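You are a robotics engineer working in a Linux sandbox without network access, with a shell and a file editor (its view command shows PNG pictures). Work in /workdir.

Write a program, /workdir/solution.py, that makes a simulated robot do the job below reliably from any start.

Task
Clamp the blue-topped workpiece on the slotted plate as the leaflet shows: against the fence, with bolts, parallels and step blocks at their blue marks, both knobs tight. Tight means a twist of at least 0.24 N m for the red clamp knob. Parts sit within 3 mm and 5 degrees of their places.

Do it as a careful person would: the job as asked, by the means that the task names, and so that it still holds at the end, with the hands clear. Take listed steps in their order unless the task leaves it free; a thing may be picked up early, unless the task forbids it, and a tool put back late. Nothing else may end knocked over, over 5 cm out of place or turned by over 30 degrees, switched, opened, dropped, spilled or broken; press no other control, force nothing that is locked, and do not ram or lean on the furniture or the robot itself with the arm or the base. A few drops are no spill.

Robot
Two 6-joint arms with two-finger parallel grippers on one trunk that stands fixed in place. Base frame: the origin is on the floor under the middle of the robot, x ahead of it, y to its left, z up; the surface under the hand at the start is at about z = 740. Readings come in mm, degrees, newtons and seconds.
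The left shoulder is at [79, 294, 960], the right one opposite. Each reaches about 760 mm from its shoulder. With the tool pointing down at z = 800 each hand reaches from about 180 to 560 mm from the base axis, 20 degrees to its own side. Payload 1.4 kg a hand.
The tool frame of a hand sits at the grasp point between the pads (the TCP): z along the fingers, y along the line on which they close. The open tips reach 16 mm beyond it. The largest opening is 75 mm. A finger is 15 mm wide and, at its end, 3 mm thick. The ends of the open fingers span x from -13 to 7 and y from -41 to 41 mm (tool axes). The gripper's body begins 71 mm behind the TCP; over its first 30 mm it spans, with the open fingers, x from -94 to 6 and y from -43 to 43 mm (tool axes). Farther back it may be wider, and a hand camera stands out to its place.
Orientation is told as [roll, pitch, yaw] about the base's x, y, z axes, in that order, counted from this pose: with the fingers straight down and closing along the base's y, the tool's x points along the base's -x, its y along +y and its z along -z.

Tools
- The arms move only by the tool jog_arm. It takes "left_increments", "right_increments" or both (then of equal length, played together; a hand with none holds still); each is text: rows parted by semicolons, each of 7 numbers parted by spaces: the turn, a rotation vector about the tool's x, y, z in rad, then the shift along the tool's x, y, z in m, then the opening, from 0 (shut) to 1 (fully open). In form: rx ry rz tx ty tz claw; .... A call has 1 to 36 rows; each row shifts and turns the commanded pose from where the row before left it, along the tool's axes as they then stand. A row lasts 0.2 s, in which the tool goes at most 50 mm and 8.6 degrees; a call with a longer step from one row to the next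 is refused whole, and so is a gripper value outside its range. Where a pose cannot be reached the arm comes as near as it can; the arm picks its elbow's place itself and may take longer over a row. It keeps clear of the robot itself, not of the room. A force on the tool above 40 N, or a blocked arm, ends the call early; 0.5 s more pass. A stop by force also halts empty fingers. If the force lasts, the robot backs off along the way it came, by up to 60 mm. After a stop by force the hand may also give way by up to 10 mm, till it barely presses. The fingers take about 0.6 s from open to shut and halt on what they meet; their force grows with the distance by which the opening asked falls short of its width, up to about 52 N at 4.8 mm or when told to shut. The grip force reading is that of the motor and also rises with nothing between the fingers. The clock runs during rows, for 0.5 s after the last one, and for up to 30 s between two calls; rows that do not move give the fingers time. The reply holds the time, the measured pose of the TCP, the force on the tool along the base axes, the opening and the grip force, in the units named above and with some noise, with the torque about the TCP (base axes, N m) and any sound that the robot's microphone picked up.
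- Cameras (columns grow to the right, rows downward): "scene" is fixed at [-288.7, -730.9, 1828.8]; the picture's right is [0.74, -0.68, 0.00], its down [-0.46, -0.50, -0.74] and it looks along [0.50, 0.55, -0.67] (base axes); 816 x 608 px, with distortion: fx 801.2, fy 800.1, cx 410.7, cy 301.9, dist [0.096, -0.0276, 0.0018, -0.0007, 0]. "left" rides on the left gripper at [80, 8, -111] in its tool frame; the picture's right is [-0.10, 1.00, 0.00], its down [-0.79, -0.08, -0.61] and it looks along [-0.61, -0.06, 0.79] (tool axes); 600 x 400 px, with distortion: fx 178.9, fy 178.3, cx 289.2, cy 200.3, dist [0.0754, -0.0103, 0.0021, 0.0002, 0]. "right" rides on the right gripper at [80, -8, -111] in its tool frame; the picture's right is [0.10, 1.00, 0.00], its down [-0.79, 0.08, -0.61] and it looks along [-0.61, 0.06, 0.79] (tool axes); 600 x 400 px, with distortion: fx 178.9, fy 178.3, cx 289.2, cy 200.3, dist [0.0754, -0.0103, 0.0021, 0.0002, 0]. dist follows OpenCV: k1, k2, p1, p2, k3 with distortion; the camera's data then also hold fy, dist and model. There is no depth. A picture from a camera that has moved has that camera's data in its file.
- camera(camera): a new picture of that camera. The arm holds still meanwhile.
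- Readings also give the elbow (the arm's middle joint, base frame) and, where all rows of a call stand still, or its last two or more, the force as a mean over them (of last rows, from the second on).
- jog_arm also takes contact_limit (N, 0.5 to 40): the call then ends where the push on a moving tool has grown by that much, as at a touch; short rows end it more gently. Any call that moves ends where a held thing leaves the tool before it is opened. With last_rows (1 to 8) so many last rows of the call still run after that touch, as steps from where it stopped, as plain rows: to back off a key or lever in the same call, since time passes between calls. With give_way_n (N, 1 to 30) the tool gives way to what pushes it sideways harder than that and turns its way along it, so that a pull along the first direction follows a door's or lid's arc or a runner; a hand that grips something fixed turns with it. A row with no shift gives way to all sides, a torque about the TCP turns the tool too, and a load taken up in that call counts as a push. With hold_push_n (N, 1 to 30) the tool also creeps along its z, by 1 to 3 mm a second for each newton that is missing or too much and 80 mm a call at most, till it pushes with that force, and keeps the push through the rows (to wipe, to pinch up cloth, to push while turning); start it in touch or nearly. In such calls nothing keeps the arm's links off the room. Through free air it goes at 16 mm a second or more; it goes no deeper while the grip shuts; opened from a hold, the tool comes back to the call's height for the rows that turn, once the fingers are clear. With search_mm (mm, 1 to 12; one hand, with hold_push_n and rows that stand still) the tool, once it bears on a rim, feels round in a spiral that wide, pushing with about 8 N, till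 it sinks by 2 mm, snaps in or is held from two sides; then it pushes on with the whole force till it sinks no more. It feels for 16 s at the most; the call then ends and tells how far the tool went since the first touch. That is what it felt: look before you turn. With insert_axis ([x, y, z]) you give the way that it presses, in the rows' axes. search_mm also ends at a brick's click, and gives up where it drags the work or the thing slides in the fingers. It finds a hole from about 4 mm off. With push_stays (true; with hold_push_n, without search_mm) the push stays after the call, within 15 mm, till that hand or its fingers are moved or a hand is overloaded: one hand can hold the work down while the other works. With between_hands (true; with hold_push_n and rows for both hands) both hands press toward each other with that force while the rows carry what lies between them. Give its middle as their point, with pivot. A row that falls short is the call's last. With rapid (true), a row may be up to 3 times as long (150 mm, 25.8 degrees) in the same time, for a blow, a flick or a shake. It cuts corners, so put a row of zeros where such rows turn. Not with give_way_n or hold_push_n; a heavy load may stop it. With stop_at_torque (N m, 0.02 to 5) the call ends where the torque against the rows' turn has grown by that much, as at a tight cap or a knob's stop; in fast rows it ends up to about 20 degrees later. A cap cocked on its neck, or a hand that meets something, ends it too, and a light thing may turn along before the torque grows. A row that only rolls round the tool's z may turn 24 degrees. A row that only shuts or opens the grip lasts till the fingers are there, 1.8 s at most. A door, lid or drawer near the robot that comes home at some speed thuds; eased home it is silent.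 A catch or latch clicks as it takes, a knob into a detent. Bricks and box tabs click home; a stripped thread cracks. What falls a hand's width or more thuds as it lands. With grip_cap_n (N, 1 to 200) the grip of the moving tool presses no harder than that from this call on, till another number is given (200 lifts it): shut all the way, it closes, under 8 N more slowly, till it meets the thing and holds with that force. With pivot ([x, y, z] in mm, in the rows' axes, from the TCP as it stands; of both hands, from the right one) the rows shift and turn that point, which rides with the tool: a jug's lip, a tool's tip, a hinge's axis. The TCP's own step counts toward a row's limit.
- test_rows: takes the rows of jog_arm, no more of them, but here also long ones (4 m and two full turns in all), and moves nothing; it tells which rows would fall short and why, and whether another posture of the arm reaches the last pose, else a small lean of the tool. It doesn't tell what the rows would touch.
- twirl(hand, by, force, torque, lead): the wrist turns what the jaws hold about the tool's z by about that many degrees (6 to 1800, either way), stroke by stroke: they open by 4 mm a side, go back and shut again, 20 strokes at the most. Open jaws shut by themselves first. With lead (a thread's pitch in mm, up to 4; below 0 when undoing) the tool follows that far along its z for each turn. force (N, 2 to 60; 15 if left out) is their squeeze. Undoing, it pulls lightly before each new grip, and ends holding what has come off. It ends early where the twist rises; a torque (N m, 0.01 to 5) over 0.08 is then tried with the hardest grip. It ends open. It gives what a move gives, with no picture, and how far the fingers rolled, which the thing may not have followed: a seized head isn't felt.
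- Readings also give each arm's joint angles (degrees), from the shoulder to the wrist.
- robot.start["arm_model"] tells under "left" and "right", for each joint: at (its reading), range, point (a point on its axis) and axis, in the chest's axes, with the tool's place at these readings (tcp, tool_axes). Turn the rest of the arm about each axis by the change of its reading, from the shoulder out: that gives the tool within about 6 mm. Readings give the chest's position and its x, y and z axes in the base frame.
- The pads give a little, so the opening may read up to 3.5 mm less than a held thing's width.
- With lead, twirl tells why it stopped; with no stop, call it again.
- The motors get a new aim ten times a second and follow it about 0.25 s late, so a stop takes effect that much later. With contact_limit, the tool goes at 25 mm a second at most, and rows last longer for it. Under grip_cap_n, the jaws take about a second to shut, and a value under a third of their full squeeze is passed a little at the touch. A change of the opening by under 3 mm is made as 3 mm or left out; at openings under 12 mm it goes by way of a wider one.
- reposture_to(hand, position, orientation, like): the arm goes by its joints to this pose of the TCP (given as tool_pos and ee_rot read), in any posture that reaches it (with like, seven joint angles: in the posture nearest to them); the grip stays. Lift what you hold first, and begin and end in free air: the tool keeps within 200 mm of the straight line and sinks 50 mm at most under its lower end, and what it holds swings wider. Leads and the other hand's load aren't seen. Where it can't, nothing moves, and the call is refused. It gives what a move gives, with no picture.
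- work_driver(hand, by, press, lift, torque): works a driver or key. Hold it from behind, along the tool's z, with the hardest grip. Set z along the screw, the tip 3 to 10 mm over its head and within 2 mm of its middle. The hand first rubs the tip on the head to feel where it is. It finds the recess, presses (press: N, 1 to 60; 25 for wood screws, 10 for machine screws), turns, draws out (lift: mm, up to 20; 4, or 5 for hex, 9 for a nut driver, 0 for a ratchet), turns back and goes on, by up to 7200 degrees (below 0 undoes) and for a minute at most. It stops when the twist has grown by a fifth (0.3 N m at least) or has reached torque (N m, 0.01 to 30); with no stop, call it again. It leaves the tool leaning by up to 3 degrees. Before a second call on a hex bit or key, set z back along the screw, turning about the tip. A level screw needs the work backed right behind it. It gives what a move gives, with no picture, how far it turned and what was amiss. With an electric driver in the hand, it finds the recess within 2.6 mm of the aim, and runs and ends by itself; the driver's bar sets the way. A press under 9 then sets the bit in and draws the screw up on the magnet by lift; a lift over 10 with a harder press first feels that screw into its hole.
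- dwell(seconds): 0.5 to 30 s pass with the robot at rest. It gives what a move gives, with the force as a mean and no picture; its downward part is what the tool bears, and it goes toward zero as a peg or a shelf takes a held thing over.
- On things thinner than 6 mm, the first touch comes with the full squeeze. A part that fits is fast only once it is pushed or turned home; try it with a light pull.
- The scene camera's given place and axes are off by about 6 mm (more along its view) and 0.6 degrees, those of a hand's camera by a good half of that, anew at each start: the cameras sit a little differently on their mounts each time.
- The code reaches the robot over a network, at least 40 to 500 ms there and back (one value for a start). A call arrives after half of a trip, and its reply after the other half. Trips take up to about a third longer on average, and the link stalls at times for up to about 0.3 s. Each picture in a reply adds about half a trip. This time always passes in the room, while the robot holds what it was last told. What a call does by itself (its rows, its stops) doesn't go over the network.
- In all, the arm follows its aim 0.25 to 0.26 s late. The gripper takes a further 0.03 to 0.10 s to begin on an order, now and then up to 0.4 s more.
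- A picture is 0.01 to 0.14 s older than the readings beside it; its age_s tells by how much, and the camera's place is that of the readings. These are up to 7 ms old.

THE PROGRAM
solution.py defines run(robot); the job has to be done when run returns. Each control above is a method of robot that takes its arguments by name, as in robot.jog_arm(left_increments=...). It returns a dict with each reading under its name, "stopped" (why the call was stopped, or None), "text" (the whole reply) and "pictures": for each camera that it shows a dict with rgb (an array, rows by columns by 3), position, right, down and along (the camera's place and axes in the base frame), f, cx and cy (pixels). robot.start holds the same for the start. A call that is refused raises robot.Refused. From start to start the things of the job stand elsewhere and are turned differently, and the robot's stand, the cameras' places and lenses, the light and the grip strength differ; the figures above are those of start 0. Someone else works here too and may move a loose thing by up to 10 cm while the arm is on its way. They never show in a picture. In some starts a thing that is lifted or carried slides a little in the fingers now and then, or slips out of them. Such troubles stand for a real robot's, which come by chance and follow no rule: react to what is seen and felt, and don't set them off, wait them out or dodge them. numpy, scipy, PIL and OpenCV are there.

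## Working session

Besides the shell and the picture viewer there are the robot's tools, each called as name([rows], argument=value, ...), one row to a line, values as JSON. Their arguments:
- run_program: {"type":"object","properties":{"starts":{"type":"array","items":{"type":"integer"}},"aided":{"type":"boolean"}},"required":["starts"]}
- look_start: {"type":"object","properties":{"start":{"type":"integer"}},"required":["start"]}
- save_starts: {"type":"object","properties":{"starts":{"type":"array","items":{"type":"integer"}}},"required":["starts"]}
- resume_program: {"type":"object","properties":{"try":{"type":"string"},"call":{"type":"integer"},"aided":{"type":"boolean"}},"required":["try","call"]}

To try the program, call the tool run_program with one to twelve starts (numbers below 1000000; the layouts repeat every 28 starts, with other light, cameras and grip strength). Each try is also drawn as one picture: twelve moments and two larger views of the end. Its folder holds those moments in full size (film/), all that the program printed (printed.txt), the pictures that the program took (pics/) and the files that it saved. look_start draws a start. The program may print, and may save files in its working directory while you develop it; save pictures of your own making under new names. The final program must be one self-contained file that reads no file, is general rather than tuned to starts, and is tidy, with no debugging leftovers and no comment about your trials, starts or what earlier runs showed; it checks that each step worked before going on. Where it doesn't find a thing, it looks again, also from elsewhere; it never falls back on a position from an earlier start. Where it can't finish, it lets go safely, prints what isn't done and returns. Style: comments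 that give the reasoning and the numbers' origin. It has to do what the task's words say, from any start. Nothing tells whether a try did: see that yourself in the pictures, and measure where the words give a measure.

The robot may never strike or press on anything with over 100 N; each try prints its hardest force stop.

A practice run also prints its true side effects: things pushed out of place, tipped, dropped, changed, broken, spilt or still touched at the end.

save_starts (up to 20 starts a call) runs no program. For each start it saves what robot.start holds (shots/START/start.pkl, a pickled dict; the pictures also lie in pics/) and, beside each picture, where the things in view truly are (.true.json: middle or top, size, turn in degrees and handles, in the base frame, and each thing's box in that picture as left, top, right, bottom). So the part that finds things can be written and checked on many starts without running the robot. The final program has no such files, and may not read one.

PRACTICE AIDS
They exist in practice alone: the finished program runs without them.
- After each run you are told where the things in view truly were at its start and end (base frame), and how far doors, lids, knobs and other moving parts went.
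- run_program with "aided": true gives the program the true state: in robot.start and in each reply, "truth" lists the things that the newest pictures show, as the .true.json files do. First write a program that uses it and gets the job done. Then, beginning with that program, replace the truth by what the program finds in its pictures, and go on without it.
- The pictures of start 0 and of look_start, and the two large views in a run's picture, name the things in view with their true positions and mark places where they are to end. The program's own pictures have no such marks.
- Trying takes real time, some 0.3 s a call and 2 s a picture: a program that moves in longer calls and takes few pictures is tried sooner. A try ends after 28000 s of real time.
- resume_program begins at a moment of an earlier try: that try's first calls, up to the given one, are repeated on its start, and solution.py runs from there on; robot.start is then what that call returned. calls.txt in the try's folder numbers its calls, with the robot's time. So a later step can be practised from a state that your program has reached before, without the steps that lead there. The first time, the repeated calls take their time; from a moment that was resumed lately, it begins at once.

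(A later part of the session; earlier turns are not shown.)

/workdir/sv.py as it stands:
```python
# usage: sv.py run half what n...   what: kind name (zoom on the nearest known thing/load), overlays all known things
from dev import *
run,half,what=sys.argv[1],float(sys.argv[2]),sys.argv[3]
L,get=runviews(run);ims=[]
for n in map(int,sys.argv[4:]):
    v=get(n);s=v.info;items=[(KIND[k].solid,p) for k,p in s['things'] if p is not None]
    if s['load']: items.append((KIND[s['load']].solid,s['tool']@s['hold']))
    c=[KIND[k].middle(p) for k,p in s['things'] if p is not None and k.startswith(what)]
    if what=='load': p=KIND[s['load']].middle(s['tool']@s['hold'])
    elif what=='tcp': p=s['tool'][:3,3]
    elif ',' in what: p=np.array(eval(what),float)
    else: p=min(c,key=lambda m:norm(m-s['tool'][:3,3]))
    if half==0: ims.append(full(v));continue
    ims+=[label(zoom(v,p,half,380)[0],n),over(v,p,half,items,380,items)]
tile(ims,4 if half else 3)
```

```bash
cd /workdir && cat src/70_rig.py src/75_scout.py
```

```text
# ---------------------------------------------------------------- looking and getting about

PARKED = np.array([-35.0, 0.0, 100.0, 75.0, 90.0, -30.0])  # out to the arm's own side
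CRUISE = TABLE + 46  # above any part that someone may have put in the way


def hand_poses(headings, tilts):
    """Tool orientations with level closing axis: turned about z, then the fingers tipped forward."""
    pairs = grid(headings, tilts)
    return turn(Z, pairs[:, 0]) @ FINGERS_DOWN @ turn(Y, -pairs[:, 1]), pairs


def body_room(q):
    """By how many mm the hand stays out of the robot's guard round its beam and its shoulder,
    and its camera away from the upper arm."""
    tool = forward(q, 1)
    balls = apply(tool, GUARD_BALLS[:, :3])
    beam = norm((balls[..., ::2] - [140, 850]).clip(0), axis=-1)
    post = norm((balls - SHOULDER + [0, 0, 60]).clip([-np.inf, -np.inf, 0]), axis=-1) - 60
    upper_arm = shift(*SHOULDER) @ turn(Z, -q[..., 0]) @ shift(SHOULDER_OFFSET) @ turn(Y, q[..., 1])
    camera = (inv(upper_arm) @ tool @ CAMERA_MOUNT[1])[..., :3, 3]
    camera[..., Z] -= camera[..., Z].clip(-60, UPPER_ARM)
    return np.minimum((np.minimum(beam, post) - GUARD_BALLS[:, 3]).min(-1), norm(camera, axis=-1) - 95)


def comfort(q, slack=0):
    """A cost that grows near the joints' limits; infinite where the arm has no room to trim,
    is nearly straight, or comes too close to the robot itself."""
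    room = np.minimum(joint_room(q), np.nan_to_num(q[..., 2], nan=0) - 25)
    cost, sound = np.full(room.shape, np.inf), room > 3 - slack
    cost[sound] = np.where(body_room(q[sound]) > -2.5 * slack, 8 / np.maximum(room[sound], 3), np.inf)
    return cost


def stretch(q):
    """From 0 to 1, how nearly straight the arm is; then it jerks by 3 mm instead of 1."""
    return ramp(np.nan_to_num(q[..., 2]), 55, 35)


def joint_path(waypoints):
    """Points about two degrees apart on the straight joint moves through the waypoints."""
    return np.vstack([np.linspace(a, b, int(abs(b - a).max() / 2) + 2)
                      for a, b in zip(waypoints, waypoints[1:])])


class Rig:
    """The two arms with their cameras, and the bench as far as it is known."""

    def __init__(self, robot):
        self.arms = [Arm(robot, "left"), Arm(robot, "right")]
        self.bench = Bench()

    def other(self, arm):
        return self.arms[arm is self.arms[0]]

    def snap(self, arm, search=False):
        """Take a picture and, where it shows enough of the plate, calibrate the arm by it."""
        picture, model = arm.picture(), arm.model

        def plate_in_camera(state):
            return inv(model.tool(arm.q, arm.play, state) @ model.mount(state))

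        def view():
            blockers = hand_blockers(arm.tool, arm.width + 0.4 if arm.load else arm.opening)
            return View(picture, inv(plate_in_camera(model.state)), blockers, arm.brown)

        others = self.bench.solids()[1:]
        if arm.load:
            others.append((arm.load.kind.solid, arm.tool @ arm.hold))
        first = view()
        if search:
            loose = np.diag([6, 6, 10, 3, 3, 2.0])
            fit = best_fit([first], PLATE_MARKS, plate_guesses(first), loose)
            fit = Fit([first], PLATE_MARKS, fit.pose, loose)
        else:
            fit = Fit([first], PLATE_MARKS, np.eye(4), 1.5 * model.doubt(plate_in_camera), others)
        locked = fit.count > 150 and fit.support > 0.5
        if locked:
            model.absorb(plate_in_camera, inv(first.pose) @ fit.pose, fit.information)
        result = view()
        result.locked, result.plate = locked, fit
        return result

    def see_fingers(self, arm):
        """Find how the camera sits on its mount, from the fingers' outline."""
        model = arm.model

        def hand_in_camera(state):
            return inv(model.mount(state))

        view = View(arm.picture(), model.mount())
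        basis = 1.5 * model.doubt(hand_in_camera)
        fit = Fit([view], finger_marks(arm.opening), np.eye(4), basis)
        if fit.support > 0.5:
            model.absorb(hand_in_camera, inv(view.pose) @ fit.pose, fit.information)

    def calibrate(self, arm):
        """Find the plate, then learn the arm's errors from views of it all round."""
        self.other(arm).follow([PARKED], 34)
        for x, y in ((330, 130), (300, 40), (380, 200), (260, 130)):
            arm.follow([backward(shift(x, arm.side * y, 965) @ FINGERS_DOWN, arm.side)], 34)
            arm.synchronise()
            for opening in (25, MAX_OPENING):
                arm.grip(opening)
                self.see_fingers(arm)
            if self.snap(arm, search=True).locked:
                break
        else:
            raise Mishap("the slotted plate was not found")
        self.bench.fixtures[BEAM] = arm.model.base()
        views = []
        for heading, tilt, distance in ((0, 20, 270), (-25, 35, 250), (-60, 20, 230),
                                        (35, 15, 220), (-20, 50, 200)):
            for view in self.look(arm, (0, 0, 0), distance, heading=heading * arm.side, tilt=tilt):
                views.append(view if view.locked else self.snap(arm, search=True))
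        arm.brown[:] = table_brown(views)

    def room(self, arm, relief, tools, headroom):
        """Sideways room of the hand and its load."""
        room = relief.hand_room(tools, arm.opening, headroom)
        if arm.load:
            room = np.minimum(room, relief.room(apply(tools @ arm.hold, arm.load.kind.skin), headroom))
        return room

    def rise(self, arm, q, height):
        """Waypoints from q upward; aslant where the arm cannot go straight up."""
        tool = arm.model.tool(q)
        inward = unit((arm.shoulder - tool[:3, 3]) * [1, 1, 0])
        for slant in (0, 0.4, -0.4, 0.9, -0.9):
            offsets = np.outer(np.linspace(0, height, height // 25 + 2), slant * inward + [0, 0, 1])
            path = arm.joints(np.array([shift(*offset) @ tool for offset in offsets[1:]]))
            if np.isfinite(comfort(path, 2)).all():
                return list(path)
        return []

    def route(self, arm, goal):
        """The lowest way to the joint angles `goal` that has room, or else the roomiest."""
        relief, options = self.bench.relief(floor=CRUISE), []
        between = np.r_[(arm.q[0] + goal[0]) / 2, 10, 95, 70, 90, (arm.q[5] + goal[5]) / 2]
        for height, detour in [(h, []) for h in (0, 20, 45, 75, 110, 160)] + [(75, [between])]:
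            up, down = ([q, *self.rise(arm, q, height)] if height else [q] for q in (arm.q, goal))
            path = joint_path([up[-1], *detour, down[-1]])
            room = self.room(arm, relief, arm.model.tool(path), 7)
            # Each end has been judged by itself, so only the way between them counts.
            away = np.minimum(abs(path - arm.q).max(1), abs(path - goal).max(1)) > 1.5
            faults = (room[away] < 5).sum() + 3 * np.isinf(comfort(path[away], 3)).sum()
            options.append((faults, [*up[1:], *detour, *down[::-1]]))
            if not faults:
                break
        return min(options, key=lambda option: option[0])[1]

    def travel(self, arm, goal):
        """Go to the joint angles `goal`, with the other arm out of the way."""
        if goal is not PARKED and abs(self.other(arm).q - PARKED).max() > 10:
            self.travel(self.other(arm), PARKED)
        arm.follow(self.route(arm, goal), 34)
        arm.synchronise()

    def viewpoint(self, arm, point, distance, radius=40, heading=None, tilt=0, avoid=()):
        """Joint angles from which the camera sees `point` clear of the fingers, or None.

        The line of sight is about `tilt` from the vertical, and unlike those of the views in
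        `avoid`.
        """
        poses, pairs = hand_poses(np.arange(-180, 180, 15), np.arange(-30, 61, 10))
        # Between the picture's upper edge and the fingertips there are 44 degrees of free sight.
        half = min(np.degrees(np.arctan(radius / distance)), 21)
        down = np.tan(np.radians(np.linspace(half - 5, 35 - half, 3)))
        rays = unit(np.array([(-x, y, 1) for x in down for y in (-0.45, 0, 0.45)]))
        mount = arm.model.mount()[:3, 3]
        tools = np.repeat(poses, len(rays), 0)
        pairs, rays = np.repeat(pairs, len(rays), 0), np.tile(rays, (len(poses), 1))
        sight = np.einsum("nij,nj->ni", tools[:, :3, :3], rays)
        tools[:, :3, 3] = point - distance * sight - tools[:, :3, :3] @ mount
        q = arm.joints(tools)
        cost = comfort(q) + arm.distrust(q) + abs(np.nan_to_num(q) - arm.q).max(1) / 120 + abs(rays[:, 1])
        cost += abs(np.degrees(np.arccos(-sight[:, 2].clip(-1, 1))) - tilt) / 15
        if heading is not None:
            cost += abs((pairs[:, 0] - heading + 180) % 360 - 180) / 20
        for view in avoid:
            cost += 4 * np.exp(-(norm(sight - unit(point - view.eye), axis=1) / 0.5) ** 2)
        for solid, pose in self.bench.fixtures.items():
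            for near in apply(inv(pose), point + [[0, 0, 5], [-radius / 2, 0, 5]]):
                cost += 2 * solid.hides(apply(inv(pose), point - distance * sight), near)
        best = np.argsort(cost)[:min(300, np.isfinite(cost).sum())]
        best = best[self.room(arm, self.bench.relief(floor=CRUISE), tools[best], 10) >= 12]
        return q[best[0]] if len(best) else None

    def look(self, arm, point, distance, **wishes):
        """A list with one view of the point; it is empty where the arm has no view of it."""
        for extra in (0, 30, 70, 130):
            q = self.viewpoint(arm, np.array(point, float), distance + extra, **wishes)
            if q is not None:
                self.travel(arm, q)
                return [self.snap(arm)]
        return []


# ---------------------------------------------------------------- finding the parts

class Scout:
    """Finds the parts and keeps track of them."""

    # Table points that together show each arm's half of the bench; more for a second round.
    TOURS = [{1: [(-140, 40), (-130, 230), (0, 280), (185, 265), (140, 70)],
              -1: [(-140, -120), (-140, -310), (-20, -280), (110, -290), (100, -170)]},
             {1: [(-120, 140), (-60, 320), (60, 200), (100, 320), (230, 290), (120, 0)],
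              -1: [(-120, -30), (-80, -220), (-100, -400), (30, -390), (30, -210), (190, -330),
                   (130, -90)]}]
    # True parts score 1.0 to 1.7 from close by and a little less from afar; chance gives up to 0.8.
    LIKELY, SURE, CLEAR = 0.65, 0.9, 1.1

    def __init__(self, rig):
        self.rig, self.bench = rig, rig.bench

    def tour(self, arm, number):
        return [view for x, y in self.TOURS[number % 2][arm.side]
                for view in self.rig.look(arm, (x, y, TABLE), 230, radius=90)]

    def survey(self):
        """Calibrate the arms and find the fixtures and the parts."""
        bench, views = self.bench, []
        for arm in self.rig.arms:
            self.rig.calibrate(arm)
            views += self.tour(arm, 0)
        bench.fixtures[LEAFLET] = find_leaflet(views)
        del bench.zones[LEAFLET_ZONE]
        board = find_board(views)
        if board.support > 0.3:
            bench.fixtures[BOARD] = board.pose
        # What is found masks its place for the rest, so the clearest sightings go first. Before
        # all come the bolts, whose shiny ends look like other parts lying behind them.
        self.assign(views, bench.missing(BOLT), self.SURE)
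        self.assign(views, bench.missing(), self.CLEAR)
        self.assign(views, bench.missing(), self.LIKELY)
        if bench.missing():
            views += self.tour(self.rig.arms[1], 1) + self.tour(self.rig.arms[0], 1)
            self.assign(views, bench.missing(), self.LIKELY)
        bench.chart(views)
        del bench.zones[TALL_ZONE]
        bench.begun = True

    def sightings(self, views, kind, centre, half, spots, but, expected=()):
        """Sightings round a point, scored also by where they lie; `but` are the things sought."""
        fixtures, others = self.bench.fixtures, self.bench.solids(but)
        seats = [fixtures[BOARD] @ place for place in BOARD_PLACES.get(kind, []) if BOARD in fixtures]
        seats = [pose for pose in seats if norm((kind.middle(pose) - centre)[:2]) < half]
        found = find(views, kind, self.bench.ground(centre, half), others, spots, expected, seats)
        missed = [pose for thing in but if thing.kind is kind for pose in thing.not_at]
        for s in found:
            s.score -= 0.2 * max(kind.matches(s.pose, missed) - 1, 0)
            # A piece of something bigger can look like a part; so can the leaflet's margin.
            s.score -= 0.8 * ramp(crowding(s.views, kind, s.pose, others), 0.25, 0.65)
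            s.score -= 0.5 * (LEAFLET.distance(apply(inv(fixtures[LEAFLET]), s.middle[None]))[0] < 3)
            # The plate's lands and rim look just like a parallel, and on them it hardly shows.
            if kind is PARALLEL and (abs(s.middle[:2]) < [75, 147]).all():
                s.score += 0.3 if kind.matches(s.pose, expected) else -9
        found.sort(key=lambda s: -s.score)
        return [s for s in found if not any(
            t.overlaps(s) for t in self.bench.things if t.pose is not None and t not in but)]

    def assign(self, views, things, least, centre=np.zeros(3), half=500):
        """Give the things the best sightings round a point."""
        missing, seen = list(things), []
        if any(thing.kind is FENCE for thing in things):
            missing += [Thing(CAP), Thing(CAP)]
        kinds = dict.fromkeys(thing.kind for thing in missing)
        found = [s for kind in kinds for s in self.sightings(views, kind, centre, half, 11, things)]
        for sighting in found:
            # Far from the plate lie the other jobs' parts, some of which look much alike.
            sighting.score -= max(norm(sighting.middle) - 400, 0) / 300
        for sighting in sorted(found, key=lambda s: -s.score):
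            takers = [thing for thing in missing if thing.kind is sighting.kind]
            if takers and sighting.score > least and not any(t.overlaps(sighting) for t in seen):
                takers[0].pose = sighting.pose
                missing.remove(takers[0])
                seen.append(takers[0])

    def views_of(self, point, distance, radius, count):
        """Views of a point from different sides, by the nearer arm if it can."""
        views = []
        for arm in sorted(self.rig.arms, key=lambda arm: norm(arm.shoulder - point)):
            while len(views) < count:
                more = self.rig.look(arm, point, distance, radius=radius, tilt=35, avoid=views)
                if not more:
                    break
                views += more
        return views

    def inspect(self, thing, sure):
        """Look closely at where a thing should be, and renew its pose; None if it is not there."""
        kind, centre = thing.kind, thing.middle
        views = self.views_of(centre, 140, kind.solid.radius, 2)
        expected = [thing.pose, thing.goal] if thing.near_goal() else [thing.pose]
        found = self.sightings(views, kind, centre, 35, 2, [thing], expected)
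        # Its own shadow can score as well as a black part, so where it is expected comes first.
        best = max((s for s in found if s.score > sure), default=None,
                   key=lambda s: s.score + 0.4 * kind.matches(s.pose, expected[:1]))
        thing.pose = best and best.pose
        if thing.pose is not None and not thing.near_goal():
            self.ground(thing, views)
        for rival in (STRAP, BLOCK, CAP):
            if thing.pose is not None and rival.paint is kind.paint and rival is not kind:
                if any(s.score > best.score and thing.overlaps(s)
                       for s in self.sightings(views, rival, thing.middle, 25, 1, [thing])):
                    thing.pose = None

    def ground(self, thing, views):
        """Pictures tell height only to 2 or 3 mm, so a part that near a support is set on it."""
        levels = np.array([TABLE, TABLE + 8, 0] + [TABLE + 17] * (thing.kind is WASHER))
        gaps = levels - thing.kind.solid.lowest(thing.pose)
        if abs(gaps).min() < 3.5:
            pose = raised(thing.pose, gaps[abs(gaps).argmin()])
            thing.pose = Fit(views, thing.kind.solid, pose, flat_doubt(pose, 2, 1, 0.1),
                             self.bench.solids([thing])).pose

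    def review(self, things, sideways=1.5, height=0.15):
        """Measure built-in parts, whose height is known, from two sides; returns whether they
        all show as they should."""
        middle = np.mean([thing.middle for thing in things], 0)
        radius = max(norm(thing.middle - middle) + thing.kind.solid.radius for thing in things)
        views, sound = self.views_of(middle, max(130, 2.5 * radius), radius, 2), True
        for thing in things:
            near, far = (Fit(views, thing.kind.solid, thing.pose, flat_doubt(thing.pose, doubt, 2, height),
                             self.bench.solids([thing])) for doubt in (sideways, 4.5))
            fit = far if far.merit > 1.2 * near.merit else near
            thing.pose = fit.pose
            sound &= fit.support > 0.3 or fit.count < 30  # a true fit has 0.4 to 0.8
        return sound

    def locate(self, thing):
        """Make sure of a thing's pose; if it has gone, search round its place and then all over."""
        last = thing.last_known if thing.last_known is not None else thing.pose
        centre = None if last is None else thing.kind.middle(last)
        for attempt in range(6):
            if attempt == 1 and thing.last_known is not None:
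                thing.pose = thing.last_known
            elif attempt in (2, 3) and last is not None:
                views = self.views_of(centre * [1, 1, 0] + [0, 0, TABLE], 120 + 50 * attempt, 90, 3)
                self.assign(views, [thing], self.LIKELY, centre, 150)
            elif attempt > 1:
                views = [view for arm in self.rig.arms for view in self.tour(arm, attempt)]
                self.assign(views, [thing], self.LIKELY)
            if thing.pose is not None:
                self.inspect(thing, self.SURE - 0.035 * attempt)
            if thing.pose is not None:
                return
        raise Mishap(f"a {thing.kind.name} was not found")
```

```bash
cd /workdir && cat src/50_arm.py src/90_job.py
```

```text
# ---------------------------------------------------------------- where a hand truly is

def gravity_load(q):
    """Rough torques (N m) that the arm's weight puts on shoulder, elbow and wrist."""
    upper, lower, hand = np.moveaxis(np.radians(np.cumsum(q[..., 1:4], -1)), -1, 0)
    wrist = 1.8 * np.sin(hand)
    elbow = wrist + 5.4 * np.sin(lower - 0.24)
    return np.stack([elbow + 9.3 * np.sin(upper), elbow, wrist], -1)


def friction(q):
    """By how many degrees each joint trails its command; most of all the loaded shoulder."""
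    return np.array([0.2, 0.35 + 0.045 * abs(gravity_load(q)[0]), 0.4, 0.28, 0.43, 0.37])


class Calibration:
    """Kalman filter for the difference between an arm's readings and its true pose.

    Every picture that shows the plate or the fingers refines it. What the model leaves
    unexplained goes into a local term, which fades as the joints move on.
    """

    BASE, OFFSET, CAMERA = slice(0, 6), slice(6, 12), slice(12, 18)
    SAG, LASH, LOCAL = slice(18, 21), slice(21, 27), slice(27, 33)
    LOCAL_SPREAD = np.array([0.07, 0.07, 0.07, 0.12, 0.12, 0.12])
    FLOOR = np.diag([0.1, 0.1, 0.1, 0.03, 0.03, 0.03]) ** 2  # no picture is trusted beyond this
    ROUGH_PLATE = shift(430, 0, 740 - TABLE)

    def __init__(self, side):
        self.side = side
        self.state = np.zeros(33)
        self.state[self.SAG] = 0.05, 0.02, 0.25
        self.state[self.LASH] = -0.12, 0, 0, 0, -0.05, 0
        self.covariance = np.diag(np.r_[
            200, 200, 10, 0.3, 0.3, 3,
            0.3, 1.5, 1.5, 3, 3, 3,
            2, 2, 4.5, 0.3, 0.3, 0.3,
            0.03, 0.05, 0.15,
            0.08, 0.02, 0.02, 0.03, 0.05, 0.05,
            self.LOCAL_SPREAD] ** 2)

    def base(self, state=None):
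        return twist((self.state if state is None else state)[self.BASE]) @ inv(self.ROUGH_PLATE)

    def mount(self, state=None):
        state = self.state if state is None else state
        return CAMERA_MOUNT[self.side] @ twist(state[self.CAMERA])

    def error(self, q, play, state):
        sag = np.zeros(np.shape(q))
        sag[..., 1:4] = state[self.SAG] * gravity_load(q)
        return state[self.OFFSET] + state[self.LOCAL] + state[self.LASH] * play + sag

    def tool(self, q, play=0, state=None):
        state = self.state if state is None else state
        return self.base(state) @ forward(q + self.error(q, play, state), self.side)

    def joints(self, tool, play=0):
        """The readings at which the tool truly is at the given pose or poses."""
        true = backward(inv(self.base()) @ tool, self.side)
        return true - self.error(true - self.error(true, play, self.state), play, self.state)

    def fade(self, travel):
        keep = np.ones(len(self.state))
        keep[self.LOCAL] = np.exp(-travel / 80)
        self.state *= keep
        self.covariance *= np.outer(keep, keep)
        fresh = (1 - keep[self.LOCAL] ** 2) * self.LOCAL_SPREAD ** 2
        self.covariance[self.LOCAL, self.LOCAL] += np.diag(fresh)

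    def doubt(self, predict):
        """One-sigma twists of a predicted pose, as the columns of a matrix."""
        slope = jacobian(predict, self.state)
        return np.linalg.cholesky(slope @ self.covariance @ slope.T + self.FLOOR)

    def absorb(self, predict, pose, information):
        """Take in a measured pose; `predict` gives that pose for any state."""
        noise = inv(information + 1e-4 * np.eye(6)) + self.FLOOR
        state = self.state
        for _ in range(3):
            slope = jacobian(predict, state)
            gain = self.covariance @ slope.T @ inv(slope @ self.covariance @ slope.T + noise)
            miss = untwist(inv(predict(state)) @ pose) + slope @ (state - self.state)
            state = self.state + gain @ miss
        self.state = state
        self.covariance = self.covariance - gain @ slope @ self.covariance
        self.covariance = (self.covariance + self.covariance.T) / 2


# ---------------------------------------------------------------- driving an arm

class Mishap(Exception):
    """A step did not go as planned; the message tells how."""


class Arm:
    """Drives one arm in joint space, making up for the friction in its joints.

    A joint stays put until its command leads by its `friction`, and then moves in jerks of a
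    few tenths of a degree. So moves add that lead, and `settle` trims what is left.
    """

    FROM_REST = np.array([0.9, 1.1, 0.9, 0.8, 0.75, 0.7])  # the share of it that a trim needs
    JERK = 0.1
    MOST_BIAS = np.array([1, 2, 2, 3, 3, 1.5])  # a step block held far out bends a joint so far
    # The elbow is no use for trimming: near full reach it turns far for little effect.
    SUBSETS = grid([0, 1], [0, 1], [0], [0, 1], [0, 1], [0, 1])[1:].astype(bool)
    SHOULDER_LIFT = 1  # the joint that moves a hand most nearly up and down

    def __init__(self, robot, name):
        self.robot, self.name = robot, name
        self.side = 1 if name == "left" else -1
        self.model = Calibration(self.side)
        self.q, self.play = None, np.zeros(6)
        self.read(robot.start)
        self.command = self.q.copy()
        self.lead = np.zeros(6)  # from -1 to 1: which way each joint's friction is taken up
        self.bias = np.zeros(6)  # what the command needs besides, mostly for weight
        self.claw = min(self.opening / MAX_OPENING, 1.0)
        self.load, self.hold = None, None  # the thing in the fingers and its pose there
        self.width = 0.0  # its width; the pads give, so the opening reads less
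        self.brown = np.zeros(3)  # the table's colour in this hand's camera
        self.failures = []  # the joint angles at which something has gone wrong

    def read(self, reply):
        self.reply = reply
        self.opening = reply[self.name + "_grip_width"]
        # The joint angles are rounded to 0.1 degrees; the tool's pose tells them more finely.
        q = np.delete(reply[self.name + "_joint angles"], 2)
        pose = shift(*reply[self.name + "_tool_pos"])
        pose[:3, :3] = Rotation.from_euler("xyz", reply[self.name + "_ee_rot"], True).as_matrix()
        self.note(q, pose @ FINGERS_DOWN, 30)

    def note(self, q, pose, trust):
        """Take new joint angles, drawn towards a pose of the tool; the more, the less `trust`."""
        weight = np.array([10, 10, 10, 18, 18, 18])
        slope = jacobian(lambda x: forward(x, self.side), q) * weight[:, None]
        miss = untwist(inv(forward(q, self.side)) @ pose) * weight
        q = q + np.linalg.solve(slope.T @ slope + trust ** 2 * np.eye(6), slope.T @ miss)
        if self.q is not None:
            self.model.fade(abs(q - self.q).sum())
            self.play = (self.play + (q - self.q) / 0.15).clip(-1, 1)
        self.q = q

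    def fail(self, message):
        """A mishap that the present posture may be to blame for."""
        self.failures.append(self.q)
        return Mishap(message)

    def distrust(self, q):
        """A cost for postures like those that have failed before."""
        return sum(2.5 * np.exp(-(abs(np.nan_to_num(q) - bad).max(-1) / 15) ** 2) for bad in self.failures)

    @property
    def tool(self):
        return self.model.tool(self.q, self.play)

    @property
    def shoulder(self):
        return apply(self.model.base(), SHOULDER[None] * [1, self.side, 1])[0]

    def joints(self, tool):
        return self.model.joints(tool, self.play)

    def steps(self, path):
        poses = forward(np.array(path), self.side)
        return untwist(inv(poses[:-1]) @ poses[1:])

    def send(self, commands):
        """Play rows of joint commands."""
        path = [self.command]
        for command, step in zip(commands, self.steps([self.command, *commands])):
            # A row may go 50 mm and 8.6 degrees.
            parts = int(max(norm(step[:3]) / 46, norm(step[3:]) / 8)) + 1
            path += list(np.linspace(path[-1], command, parts + 1)[1:])
        for first in range(1, len(path), 36):
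            chunk = path[first:first + 36]
            steps = self.steps([self.command, *chunk])
            rows = [[*np.radians(step[3:]), *step[:3] / 1000, self.claw] for step in steps]
            text = "; ".join(" ".join(f"{number:.8f}" for number in row) for row in rows)
            try:
                self.read(self.robot.jog_arm(**{self.name + "_increments": text}))
            except self.robot.Refused as refusal:
                raise Mishap(f"a move of the {self.name} arm was refused") from refusal
            self.command = np.array(chunk[-1])
            if self.reply["stopped"] or "out of reach" in self.reply["text"]:
                raise self.halt(f"the {self.name} arm was stopped ({self.reply['stopped'] or 'out of reach'})")

    def synchronise(self):
        """Tell the robot its commanded pose outright; as a sum of rows it creeps by millimetres."""
        pose = forward(self.command, self.side)
        angles = Rotation.from_matrix((pose @ FINGERS_DOWN)[:3, :3]).as_euler("xyz", True)
        with contextlib.suppress(self.robot.Refused):
            self.read(self.robot.reposture_to(
                hand=self.name, position=pose[:3, 3].tolist(), orientation=angles.tolist(),
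                like=np.insert(self.command, 2, 0).tolist()))

    def halt(self, message):
        """After a move that ended early, start afresh from where the arm is."""
        self.command, self.lead, self.bias = self.q.copy(), np.zeros(6), np.zeros(6)
        self.synchronise()
        return self.fail(message)

    def rows(self, waypoints, step):
        """Joint commands through the waypoints, at most `step` mm or step / 5 degrees a row."""
        path = [self.q]
        for goal in waypoints:
            start = path[-1]
            moves = self.steps(np.linspace(start, goal, 9))
            size = max(norm(moves[:, :3], axis=1).max(), 5 * norm(moves[:, 3:], axis=1).max())
            path += list(np.linspace(start, goal, int(8 * size / step) + 2)[1:])
        commands = []
        for before, after in zip(path, path[1:]):
            self.lead = (self.lead + (after - before) / 0.15).clip(-1, 1)
            commands.append(after + self.bias + self.lead * friction(after))
        return commands

    def follow(self, waypoints, step=30, free=True):
        """Go through joint waypoints. Moves in free air also teach the bias."""
        commands = self.rows(waypoints, step)
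        self.send(commands + commands[-1:])
        if free:
            if norm(self.steps([self.q, waypoints[-1]]) * [1, 1, 1, 5, 5, 5]) > 40:
                raise self.halt(f"the {self.name} arm fell short of its aim")
            self.bias = (self.bias + 0.7 * (waypoints[-1] - self.q)).clip(-self.MOST_BIAS, self.MOST_BIAS)

    def line(self, goal, step=12, free=True):
        """Go straight to a tool pose."""
        start = self.tool
        move = untwist(inv(start) @ goal)
        shares = np.linspace(0, 1, int(norm(move * [1, 1, 1, 3, 3, 3]) / 12) + 2)[1:]
        path = self.joints(np.array([start @ twist(move * share) for share in shares]))
        if joint_room(path).min() < 0:
            raise Mishap(f"a pose is out of the {self.name} arm's reach")
        self.follow(path, step, free)

    def miss(self, goal, point):
        """Shift of a point of the tool, and turn, that would bring the tool to `goal`."""
        now = self.tool
        turned = untwist(goal @ inv(now))[3:]
        return np.r_[apply(goal, point[None])[0] - apply(now, point[None])[0], turned]

    def slope(self, point, q):
        """Shift of a point of the tool, and turn, for a degree of each joint; in the columns."""
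        axes = np.kron(np.eye(2), self.model.tool(q)[:3, :3])
        return axes @ jacobian(lambda x: self.model.tool(x) @ shift(*point), q)

    def settle(self, goal, slack, point, on_arc=False):
        """Trim the joints until a point of the tool is within `slack` (a twist) of the goal.

        Each joint that is moved adds a jerk's worth of scatter, so the fewest and gentlest
        joints that can take up the error are used, and the slack grows from trim to trim. With
        `on_arc`, the sideways error is counted from the arc that `sink` will follow. Returns
        whether the tool was there already.
        """
        slope, across = self.slope(point, self.q), np.eye(6)
        if on_arc:
            across[:, Z] = -slope[:, self.SHOULDER_LIFT] / slope[Z, self.SHOULDER_LIFT]
        across /= np.array(slack)[:, None]
        slope = across @ slope
        for trims in range(10):
            miss = across @ self.miss(goal, point)
            options = []
            for used in self.SUBSETS:
                change = np.zeros(6)
                few = slope[:, used]
                change[used] = np.linalg.solve(few.T @ few + np.eye(used.sum()), few.T @ miss)
                scatter = (few ** 2).sum() * self.JERK ** 2
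                options.append((((miss - slope @ change) ** 2).sum() + scatter, change))
            left, change = min(options, key=lambda option: option[0])
            if abs(miss).max() < 1 + 0.07 * trims or left > 0.85 * miss @ miss:
                return trims == 0
            change = change.clip(-2, 2).round(3)
            lead = np.where(change == 0, self.lead, np.sign(change))
            aim = self.command + 0.85 * change + (lead - self.lead) * self.FROM_REST * friction(self.q)
            self.lead = lead
            self.send([aim, aim])
            if (abs(aim - self.q - self.bias) > friction(self.q) + 1.5).any():
                self.relax()  # something holds the hand back; trims would only wind the arm up
                break
        return False

    def relax(self):
        """Stop pressing, so that the hand does not spring when it comes free."""
        self.lead = np.zeros(6)
        self.send([self.q + self.bias])

    def up_the_arc(self, tool, point, height):
        """The pose from which `sink` lowers a point of the tool by `height`, to the pose `tool`."""
        q = self.joints(tool)
        q[self.SHOULDER_LIFT] += height / self.slope(point, q)[Z, self.SHOULDER_LIFT]
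        return self.model.tool(q, self.play)

    def sink(self, point, distance, spare):
        """Lower a point of the tool by `distance` at least, aiming `spare` further; or raise it.

        Only one joint turns. The way is a little aslant, but the other joints, eased of their
        lead, stay stuck, so no jerk leads off it. If it ends short, some more lead tells a touch
        from a stuck joint.
        """
        def height():
            return self.tool[Z] @ np.r_[point, 1]

        joint, way, level = self.SHOULDER_LIFT, np.sign(distance + spare), height() - distance
        per_mm = -1 / self.slope(point, self.q)[Z, joint]
        aim = self.command - self.lead * self.FROM_REST * friction(self.q)
        aim[joint] = (self.q + self.bias + way * friction(self.q))[joint] + per_mm * (distance + spare)
        self.lead = way * np.eye(6)[joint]
        self.send([*np.linspace(self.command, aim, int(abs(distance + spare) / 2) + 3)[1:], aim])
        for _ in range(2):
            if way * (height() - level) > 0:
                self.send([self.command + 0.3 * self.lead] * 2)

    def grip(self, opening):
        """Set the fingers' opening and give them time to get there."""
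        self.claw = float(np.clip(opening / MAX_OPENING, 0, 1))
        self.send([self.command] * 2)

    def picture(self):
        """A new picture. It comes without readings, but its camera's place tells the joints."""
        picture = self.robot.camera(camera=self.name)["pictures"][self.name]
        pose = shift(*picture["position"])
        axes = np.c_[picture["right"], picture["down"], picture["along"]]
        pose[:3, :3] = Rotation.from_matrix(axes).as_matrix()
        self.note(self.q, pose @ inv(CAMERA_MOUNT[self.side]), 2)
        return picture


# ---------------------------------------------------------------- the job

def lengthwise(x, y, z, end=1):
    """A pose on the plate with the part's x along the slots, pointing to the plate's `end`."""
    return shift(x, y, z) @ turn(Z, 90 * end)


def nearest(poses, pose):
    return poses[norm(untwist(inv(pose) @ poses), axis=1).argmin()]


class Job:
    """The leaflet's steps. Heights follow from the parts' sizes, places from the blue marks."""

    # For each attempt at a step, in mm; the task allows 3, and measuring errs by up to 0.5.
    SLACKS = (1.8, 1.8, 2.0, 2.0, 2.2, 2.2, 2.4, 2.4, 2.6, 2.6)
    # A washer will follow its bolt. A block is aimed 0.7 mm outward, to leave its strap room.
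    EXTRA_SLACK = {WASHER: 1.5, BLOCK: -0.4}
    # The workpiece with the fence behind it, as one thing to be pinched.
    PAIR = Kind("workpiece", WORKPIECE.solid, None, None, turns(1), [],
                [Pinch(shift(y=-7), 64, (-9, 9, 2, 12))])

    def __init__(self, robot):
        self.rig = Rig(robot)
        self.bench, self.scout = self.rig.bench, Scout(self.rig)
        self.handler = Handler(self.rig, self.scout)
        self.placed = {}  # (kind, end of the plate) -> thing

    def fetch(self, thing, pose, **wishes):
        """Take a thing up for a pose; returns the arm and the pose's equal that suits the grasp."""
        kind = thing.kind
        move = self.handler.fetch(thing, lambda: Stop(self.rig, kind, pose @ kind.symmetry,
                                                      self.bench.relief([thing]), **wishes))
        return move.arm, move.end

    def take_in_place(self, thing, goal, **wishes):
        """Grip a part that has only to be shifted; returns the same as `fetch`."""
        kind = thing.kind
        stop = Stop(self.rig, kind, thing.pose @ kind.symmetry, self.bench.relief([thing]),
                    [shift(*kind.middle(goal) - thing.middle)], **wishes)
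        move = Move(stop, stop).feasible()
        self.handler.grasp(thing, move)
        return move.arm, nearest(goal @ kind.symmetry, move.start)

    def stand(self, thing, goal):
        """Stand a part on the plate or on the parallels, coming down well clear of the fence."""
        if thing.nearly_placed():
            arm, pose = self.take_in_place(thing, goal, tilt=30)
        else:
            arm, pose = self.fetch(thing, goal, tilt=30)
            self.handler.carry(arm, shift(-4) @ pose)
            arm.line(shift(-4, 0, 9) @ pose @ inv(arm.hold), 5)
        self.handler.put(arm, pose)
        self.handler.release(arm, pose)

    def enter_slot(self, thing, goal):
        """Stand a bolt in the end pocket and work its head under the slot's lips."""
        handler, way = self.handler, -LAND_END - 11 - goal[Y, 3]
        arm, pose = self.fetch(thing, goal, tilt=30, closing=Y,
                               moves=[shift(y=y) for y in np.linspace(way - 5, 0, 5)[:-1]])
        mouth = shift(y=way) @ pose
        handler.carry(arm, shift(y=-5) @ mouth)
        handler.push(arm, shift(0, -5, 6) @ mouth)
        for aside in (0, 0, 0.7, -0.7, 1.4, -1.4):  # the head has 0.6 mm of play to each side
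            handler.touch_down(arm, shift(aside, -1.8) @ mouth, 0.35)
            if handler.push(arm, shift(aside, 12, -2) @ mouth)[Y] < 9:
                return arm, pose
            handler.push(arm, shift(y=-6) @ mouth)
        raise Mishap("a bolt would not enter the slot")

    def slide_in(self, thing, goal):
        """Bring a bolt to its mark. Gripped, it would tilt the soft wrist and wedge in the slot,
        so one open finger, leaning back, pushes it along with its very tip."""
        handler = self.handler
        if thing.pose is not None and in_slot(BOLT, thing.pose):
            self.scout.review([thing], 4)
            arm, pose = self.take_in_place(thing, goal, closing=Y)
        else:
            arm, pose = self.enter_slot(thing, goal)
        tool = pose @ inv(arm.hold)
        tool = raised(tool, 3 - (tool[Z] @ HAND_OUTLINE[:2].T).min())
        way = (arm.tool - tool)[Y, 3]
        ahead = -np.sign(way) * 6  # at this opening the bolt trails the hand's middle by 6 mm
        arm.grip(20)
        arm.load, thing.pose = None, shift(y=way) @ pose
        leaning = about(goal[:3, 3] * [1, 1, 0], turn(X, 0.8 * ahead)) @ tool
        for y in np.linspace(way, ahead, int(abs(way) / 15) + 2):
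            arm.line(shift(y=y) @ leaning, 5)
            lag = arm.miss(shift(y=y) @ leaning, handler.PAD_MIDDLE)[Y]
            thing.pose = shift(y=y - lag - ahead) @ pose
            if abs(lag) > 10:
                raise Mishap("a bolt sticks in the slot")
        arm.line(tool, 4)
        self.rig.snap(arm)
        arm.settle(tool, [1.5, 0.5, 2, 1, 1.5, 2], handler.PAD_MIDDLE)
        for opening in (6, 20):  # closing centres it
            arm.grip(opening)
        handler.lift(arm)
        thing.pose = pose
        handler.track(thing, arm, 1.5, 0.15)

    def plug_in(self, thing, goal):
        """Set the fence's pins into their holes."""
        arm, pose = self.fetch(thing, goal, tilt=30)
        self.handler.insert(arm, raised(pose, 10), 10)
        self.handler.lower(arm, pose)
        self.handler.release(arm, pose)

    def seat(self, thing, goal):
        """Stand the workpiece just short of the fence, then pinch the two together."""
        handler = self.handler
        self.stand(thing, shift(-1.8) @ goal)
        thing.pose = nearest(thing.pose @ WORKPIECE.symmetry, goal)
        stop = Stop(self.rig, self.PAIR, goal[None], self.bench.relief([thing]))
        move = Move(stop, stop).feasible()
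        handler.straddle(thing, move)
        handler.close(thing, move)
        thing.pose = shift(y=thing.pose[Y, 3]) @ goal
        move.arm.grip(MAX_OPENING)
        handler.lift(move.arm)
        handler.track(thing, move.arm, 1.5, 0.15)

    def bolt_tip(self, goal):
        bolt = self.placed[BOLT, np.sign(goal[Y, 3])]
        self.scout.review([bolt])
        return apply(bolt.pose, np.array([[0, 0, 78]]))[0]

    def lay_strap(self, thing, goal):
        """Lower a strap over its bolt, well clear of the block's top step, then back onto the
        step below."""
        handler, tip, end = self.handler, self.bolt_tip(goal), np.sign(goal[Y, 3])
        # Its heel keeps 2 mm off the top step, which begins 13.5 mm beyond the block's middle.
        excess = end * (goal[Y, 3] - self.placed[BLOCK, end].middle[Y]) + 35 + 2 - 13.5
        goal = shift(y=-end * np.clip(excess, 0, 1)) @ goal
        if thing.nearly_placed():
            arm, pose = self.take_in_place(thing, goal, tilt=25)
        else:
            arm, pose = self.fetch(thing, goal, tilt=25)
            inward = shift(tip[X], -3 * end) @ pose
            handler.insert(arm, raised(inward, tip[Z] - goal[Z, 3]), 12)
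            handler.lower(arm, raised(inward, 7))
        handler.put(arm, shift(tip[X] / 2) @ pose)
        handler.release(arm, pose)

    def lay_washer(self, thing, goal):
        """Lower a washer over its bolt and let it drop the last bit, for the fingers' sake."""
        handler, tip = self.handler, self.bolt_tip(goal)
        arm, pose = self.fetch(thing, shift(*tip[:2], goal[Z, 3] + 4), tilt=25)
        handler.insert(arm, raised(pose, tip[Z] - goal[Z, 3] - 4), 11)
        handler.release(arm, raised(pose, -4))

    def screw_on(self, knob, goal):
        """Set a knob on its bolt, down which it slides by 8 mm to the thread, and wind it tight."""
        handler = self.handler
        if not knob.near_goal():
            arm, pose = self.fetch(knob, shift(*self.bolt_tip(goal)), tilt=20)
            handler.insert(arm, pose, 8)
            handler.let_go(arm, raised(pose, -8))
            handler.track(knob, arm, 0.8, 0.5)
        # If it has been tightened off its mark, two turns back set the bolt free again.
        Winder(handler, knob, goal).tighten(back=720 * (knob.pose[Z, 3] < goal[Z, 3] + 1))

    def steps(self):
        for end in (1, -1):
            yield BOLT, end, lengthwise(0, end * BOLT_Y, SLOT_FLOOR), self.slide_in
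        yield FENCE, 0, lengthwise(FENCE_X, 0, -10), self.plug_in
        for end in (-1, 1):
            yield PARALLEL, end, lengthwise(-12.2, end * PARALLEL_Y, 0), self.stand
        yield WORKPIECE, 0, lengthwise(0, 0, 16), self.seat
        for end in (-1, 1):
            yield BLOCK, end, lengthwise(0, end * 78.2, 0, end), self.stand
        for end in (-1, 1):
            yield STRAP, end, lengthwise(0, end * 55, 36, end), self.lay_strap
        for end in (-1, 1):
            yield WASHER, end, shift(*self.placed[BOLT, end].pose[:2, 3], 46), self.lay_washer
        for end in (-1, 1):
            yield KNOB, end, shift(0, end * BOLT_Y, 50), self.screw_on

    def is_done(self, thing, slack):
        """Whether a thing that was let go in a mishap has come to rest in its place anyway."""
        if thing.kind in (WORKPIECE, KNOB) or not thing.near_goal():
            return False  # these two take more than placing
        self.scout.locate(thing)
        return thing.error() < slack

    def do(self, kind, end, goal, skill):
        """Carry out one step, and again after a mishap, each time with a little more slack."""
        free = [t for t in self.bench.things if t.kind is kind and t not in self.placed.values()]
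        thing = min(free, key=lambda t: np.inf if t.pose is None else norm(t.middle - goal[:3, 3]))
        thing.goal = goal
        for attempt, slack in enumerate(np.add(self.SLACKS, self.EXTRA_SLACK.get(kind, 0))):
            try:
                if attempt:
                    self.handler.recover()
                if not (attempt and self.is_done(thing, slack)):
                    skill(thing, goal)
                if kind is not KNOB and not self.scout.review([thing]):
                    raise Mishap(f"a {kind.name} does not show in its place")
                if thing.error() > slack:
                    raise Mishap(f"a {kind.name} is {thing.error():.1f} mm off its place")
                self.placed[kind, end] = thing
                return
            except Mishap as mishap:
                print(f"Mishap: {mishap}.")
        raise Mishap(f"a {kind.name} could not be put in its place")

    def inspect(self):
        """Measure the clamp once more, since tightening may have shifted something."""
        for side in (-1, 1):
            self.scout.review([thing for (kind, end), thing in self.placed.items()
                               if end * side >= 0 and kind in (WORKPIECE, BLOCK, STRAP, KNOB)])

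    def report(self):
        faults = [f"{thing.kind.name} not placed" if thing not in self.placed.values()
                  else f"{thing.kind.name} {thing.error():.1f} mm off" for thing in self.bench.things
                  if thing not in self.placed.values() or thing.error() > 3]
        print("Not done: " + ", ".join(faults) + "." if faults else "The workpiece is clamped.")

    def run(self):
        try:
            self.scout.survey()
            for step in self.steps():
                self.do(*step)
            self.inspect()
        except Mishap as mishap:
            print(f"Stopping: {mishap}.")
        self.handler.withdraw()
        self.report()


def run(robot):
    Job(robot).run()
```

```bash
cd /workdir && python sv.py 035_start26 60 " -132,155,-22" 65 66; head -c 3000 runs/035_start33/calls.txt | tail -c 1500; echo; tail -5 runs/035_start33/calls.txt | cut -c1-400; cat runs/035_start33/printed.txt | tail; tail -20 runs/035_start33/dbg.txt | cut -c1-600
```

```text
1 2.8 s jog_arm
2 5.9 s jog_arm
3 6.8 s reposture_to
4 8.3 s jog_arm
5 8.5 s camera
6 10.1 s jog_arm
7 10.3 s camera
8 10.6 s camera
9 13.4 s jog_arm
10 14.4 s reposture_to
11 14.6 s camera
12 16.8 s jog_arm
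13 17.7 s reposture_to
14 17.9 s camera
15 20.0 s jog_arm
16 20.9 s reposture_to
17 21.1 s camera
18 25.3 s jog_arm
19 26.3 s reposture_to
20 26.5 s camera
21 29.6 s jog_arm
22 30.5 s reposture_to
23 30.7 s camera
24 35.9 s jog_arm
25 37.0 s reposture_to
26 38.8 s jog_arm
27 43.5 s jog_arm
28 44.4 s reposture_to
29 45.6 s jog_arm
30 46.5 s reposture_to

26 38.8 s jog_arm
27 43.5 s jog_arm
28 44.4 s reposture_to
29 45.6 s jog_arm
30 46.5 s reposture_to
Stopping: the left arm was stopped (out of reach).
Not done: bolt not placed, bolt not placed, fence not placed, parallel not placed, parallel not placed, workpiece not placed, step block not placed, step block not placed, strap not placed, strap not placed, washer not placed, washer not placed, knob not placed, knob not placed.
     grip 25.0 -> 24.8
     grip 75.0 -> 74.5
    snap 3 l t=10 plate n=833 s=0.84 [ 51.8  -3.9 -13.7  -0.6   4.7   0.3]
    snap 4 l t=14 plate n=937 s=0.91 [ 1.1  0.8 -0.1 -0.   0.  -0. ]
    snap 5 l t=18 plate n=874 s=0.92 [ 0.6 -0.8  0.5 -0.   0.1  0.1]
    snap 6 l t=21 plate n=774 s=0.87 [-0.4 -0.9 -0.4 -0.   0.1 -0.1]
    snap 7 l t=26 plate n=877 s=0.91 [ 0.6  0.9 -0.9  0.1 -0.   0.1]
    snap 8 l t=30 plate n=919 s=0.90 [ 0.  -0.2  0.8 -0.   0.   0.1]
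  !! MISHAP the left arm was stopped (out of reach) [ 61.76  29.71 105.79  52.9   95.61 -57.6 ]
PRINT Stopping: the left arm was stopped (out of reach). t=37
PRINT Not done: bolt not placed, bolt not placed, fence not placed, parallel not placed, parallel not placed, workpiece not placed, step block not placed, step block not placed, strap not placed, strap not placed, washer not placed, washer not placed, knob not placed, knob not placed. t=46
```

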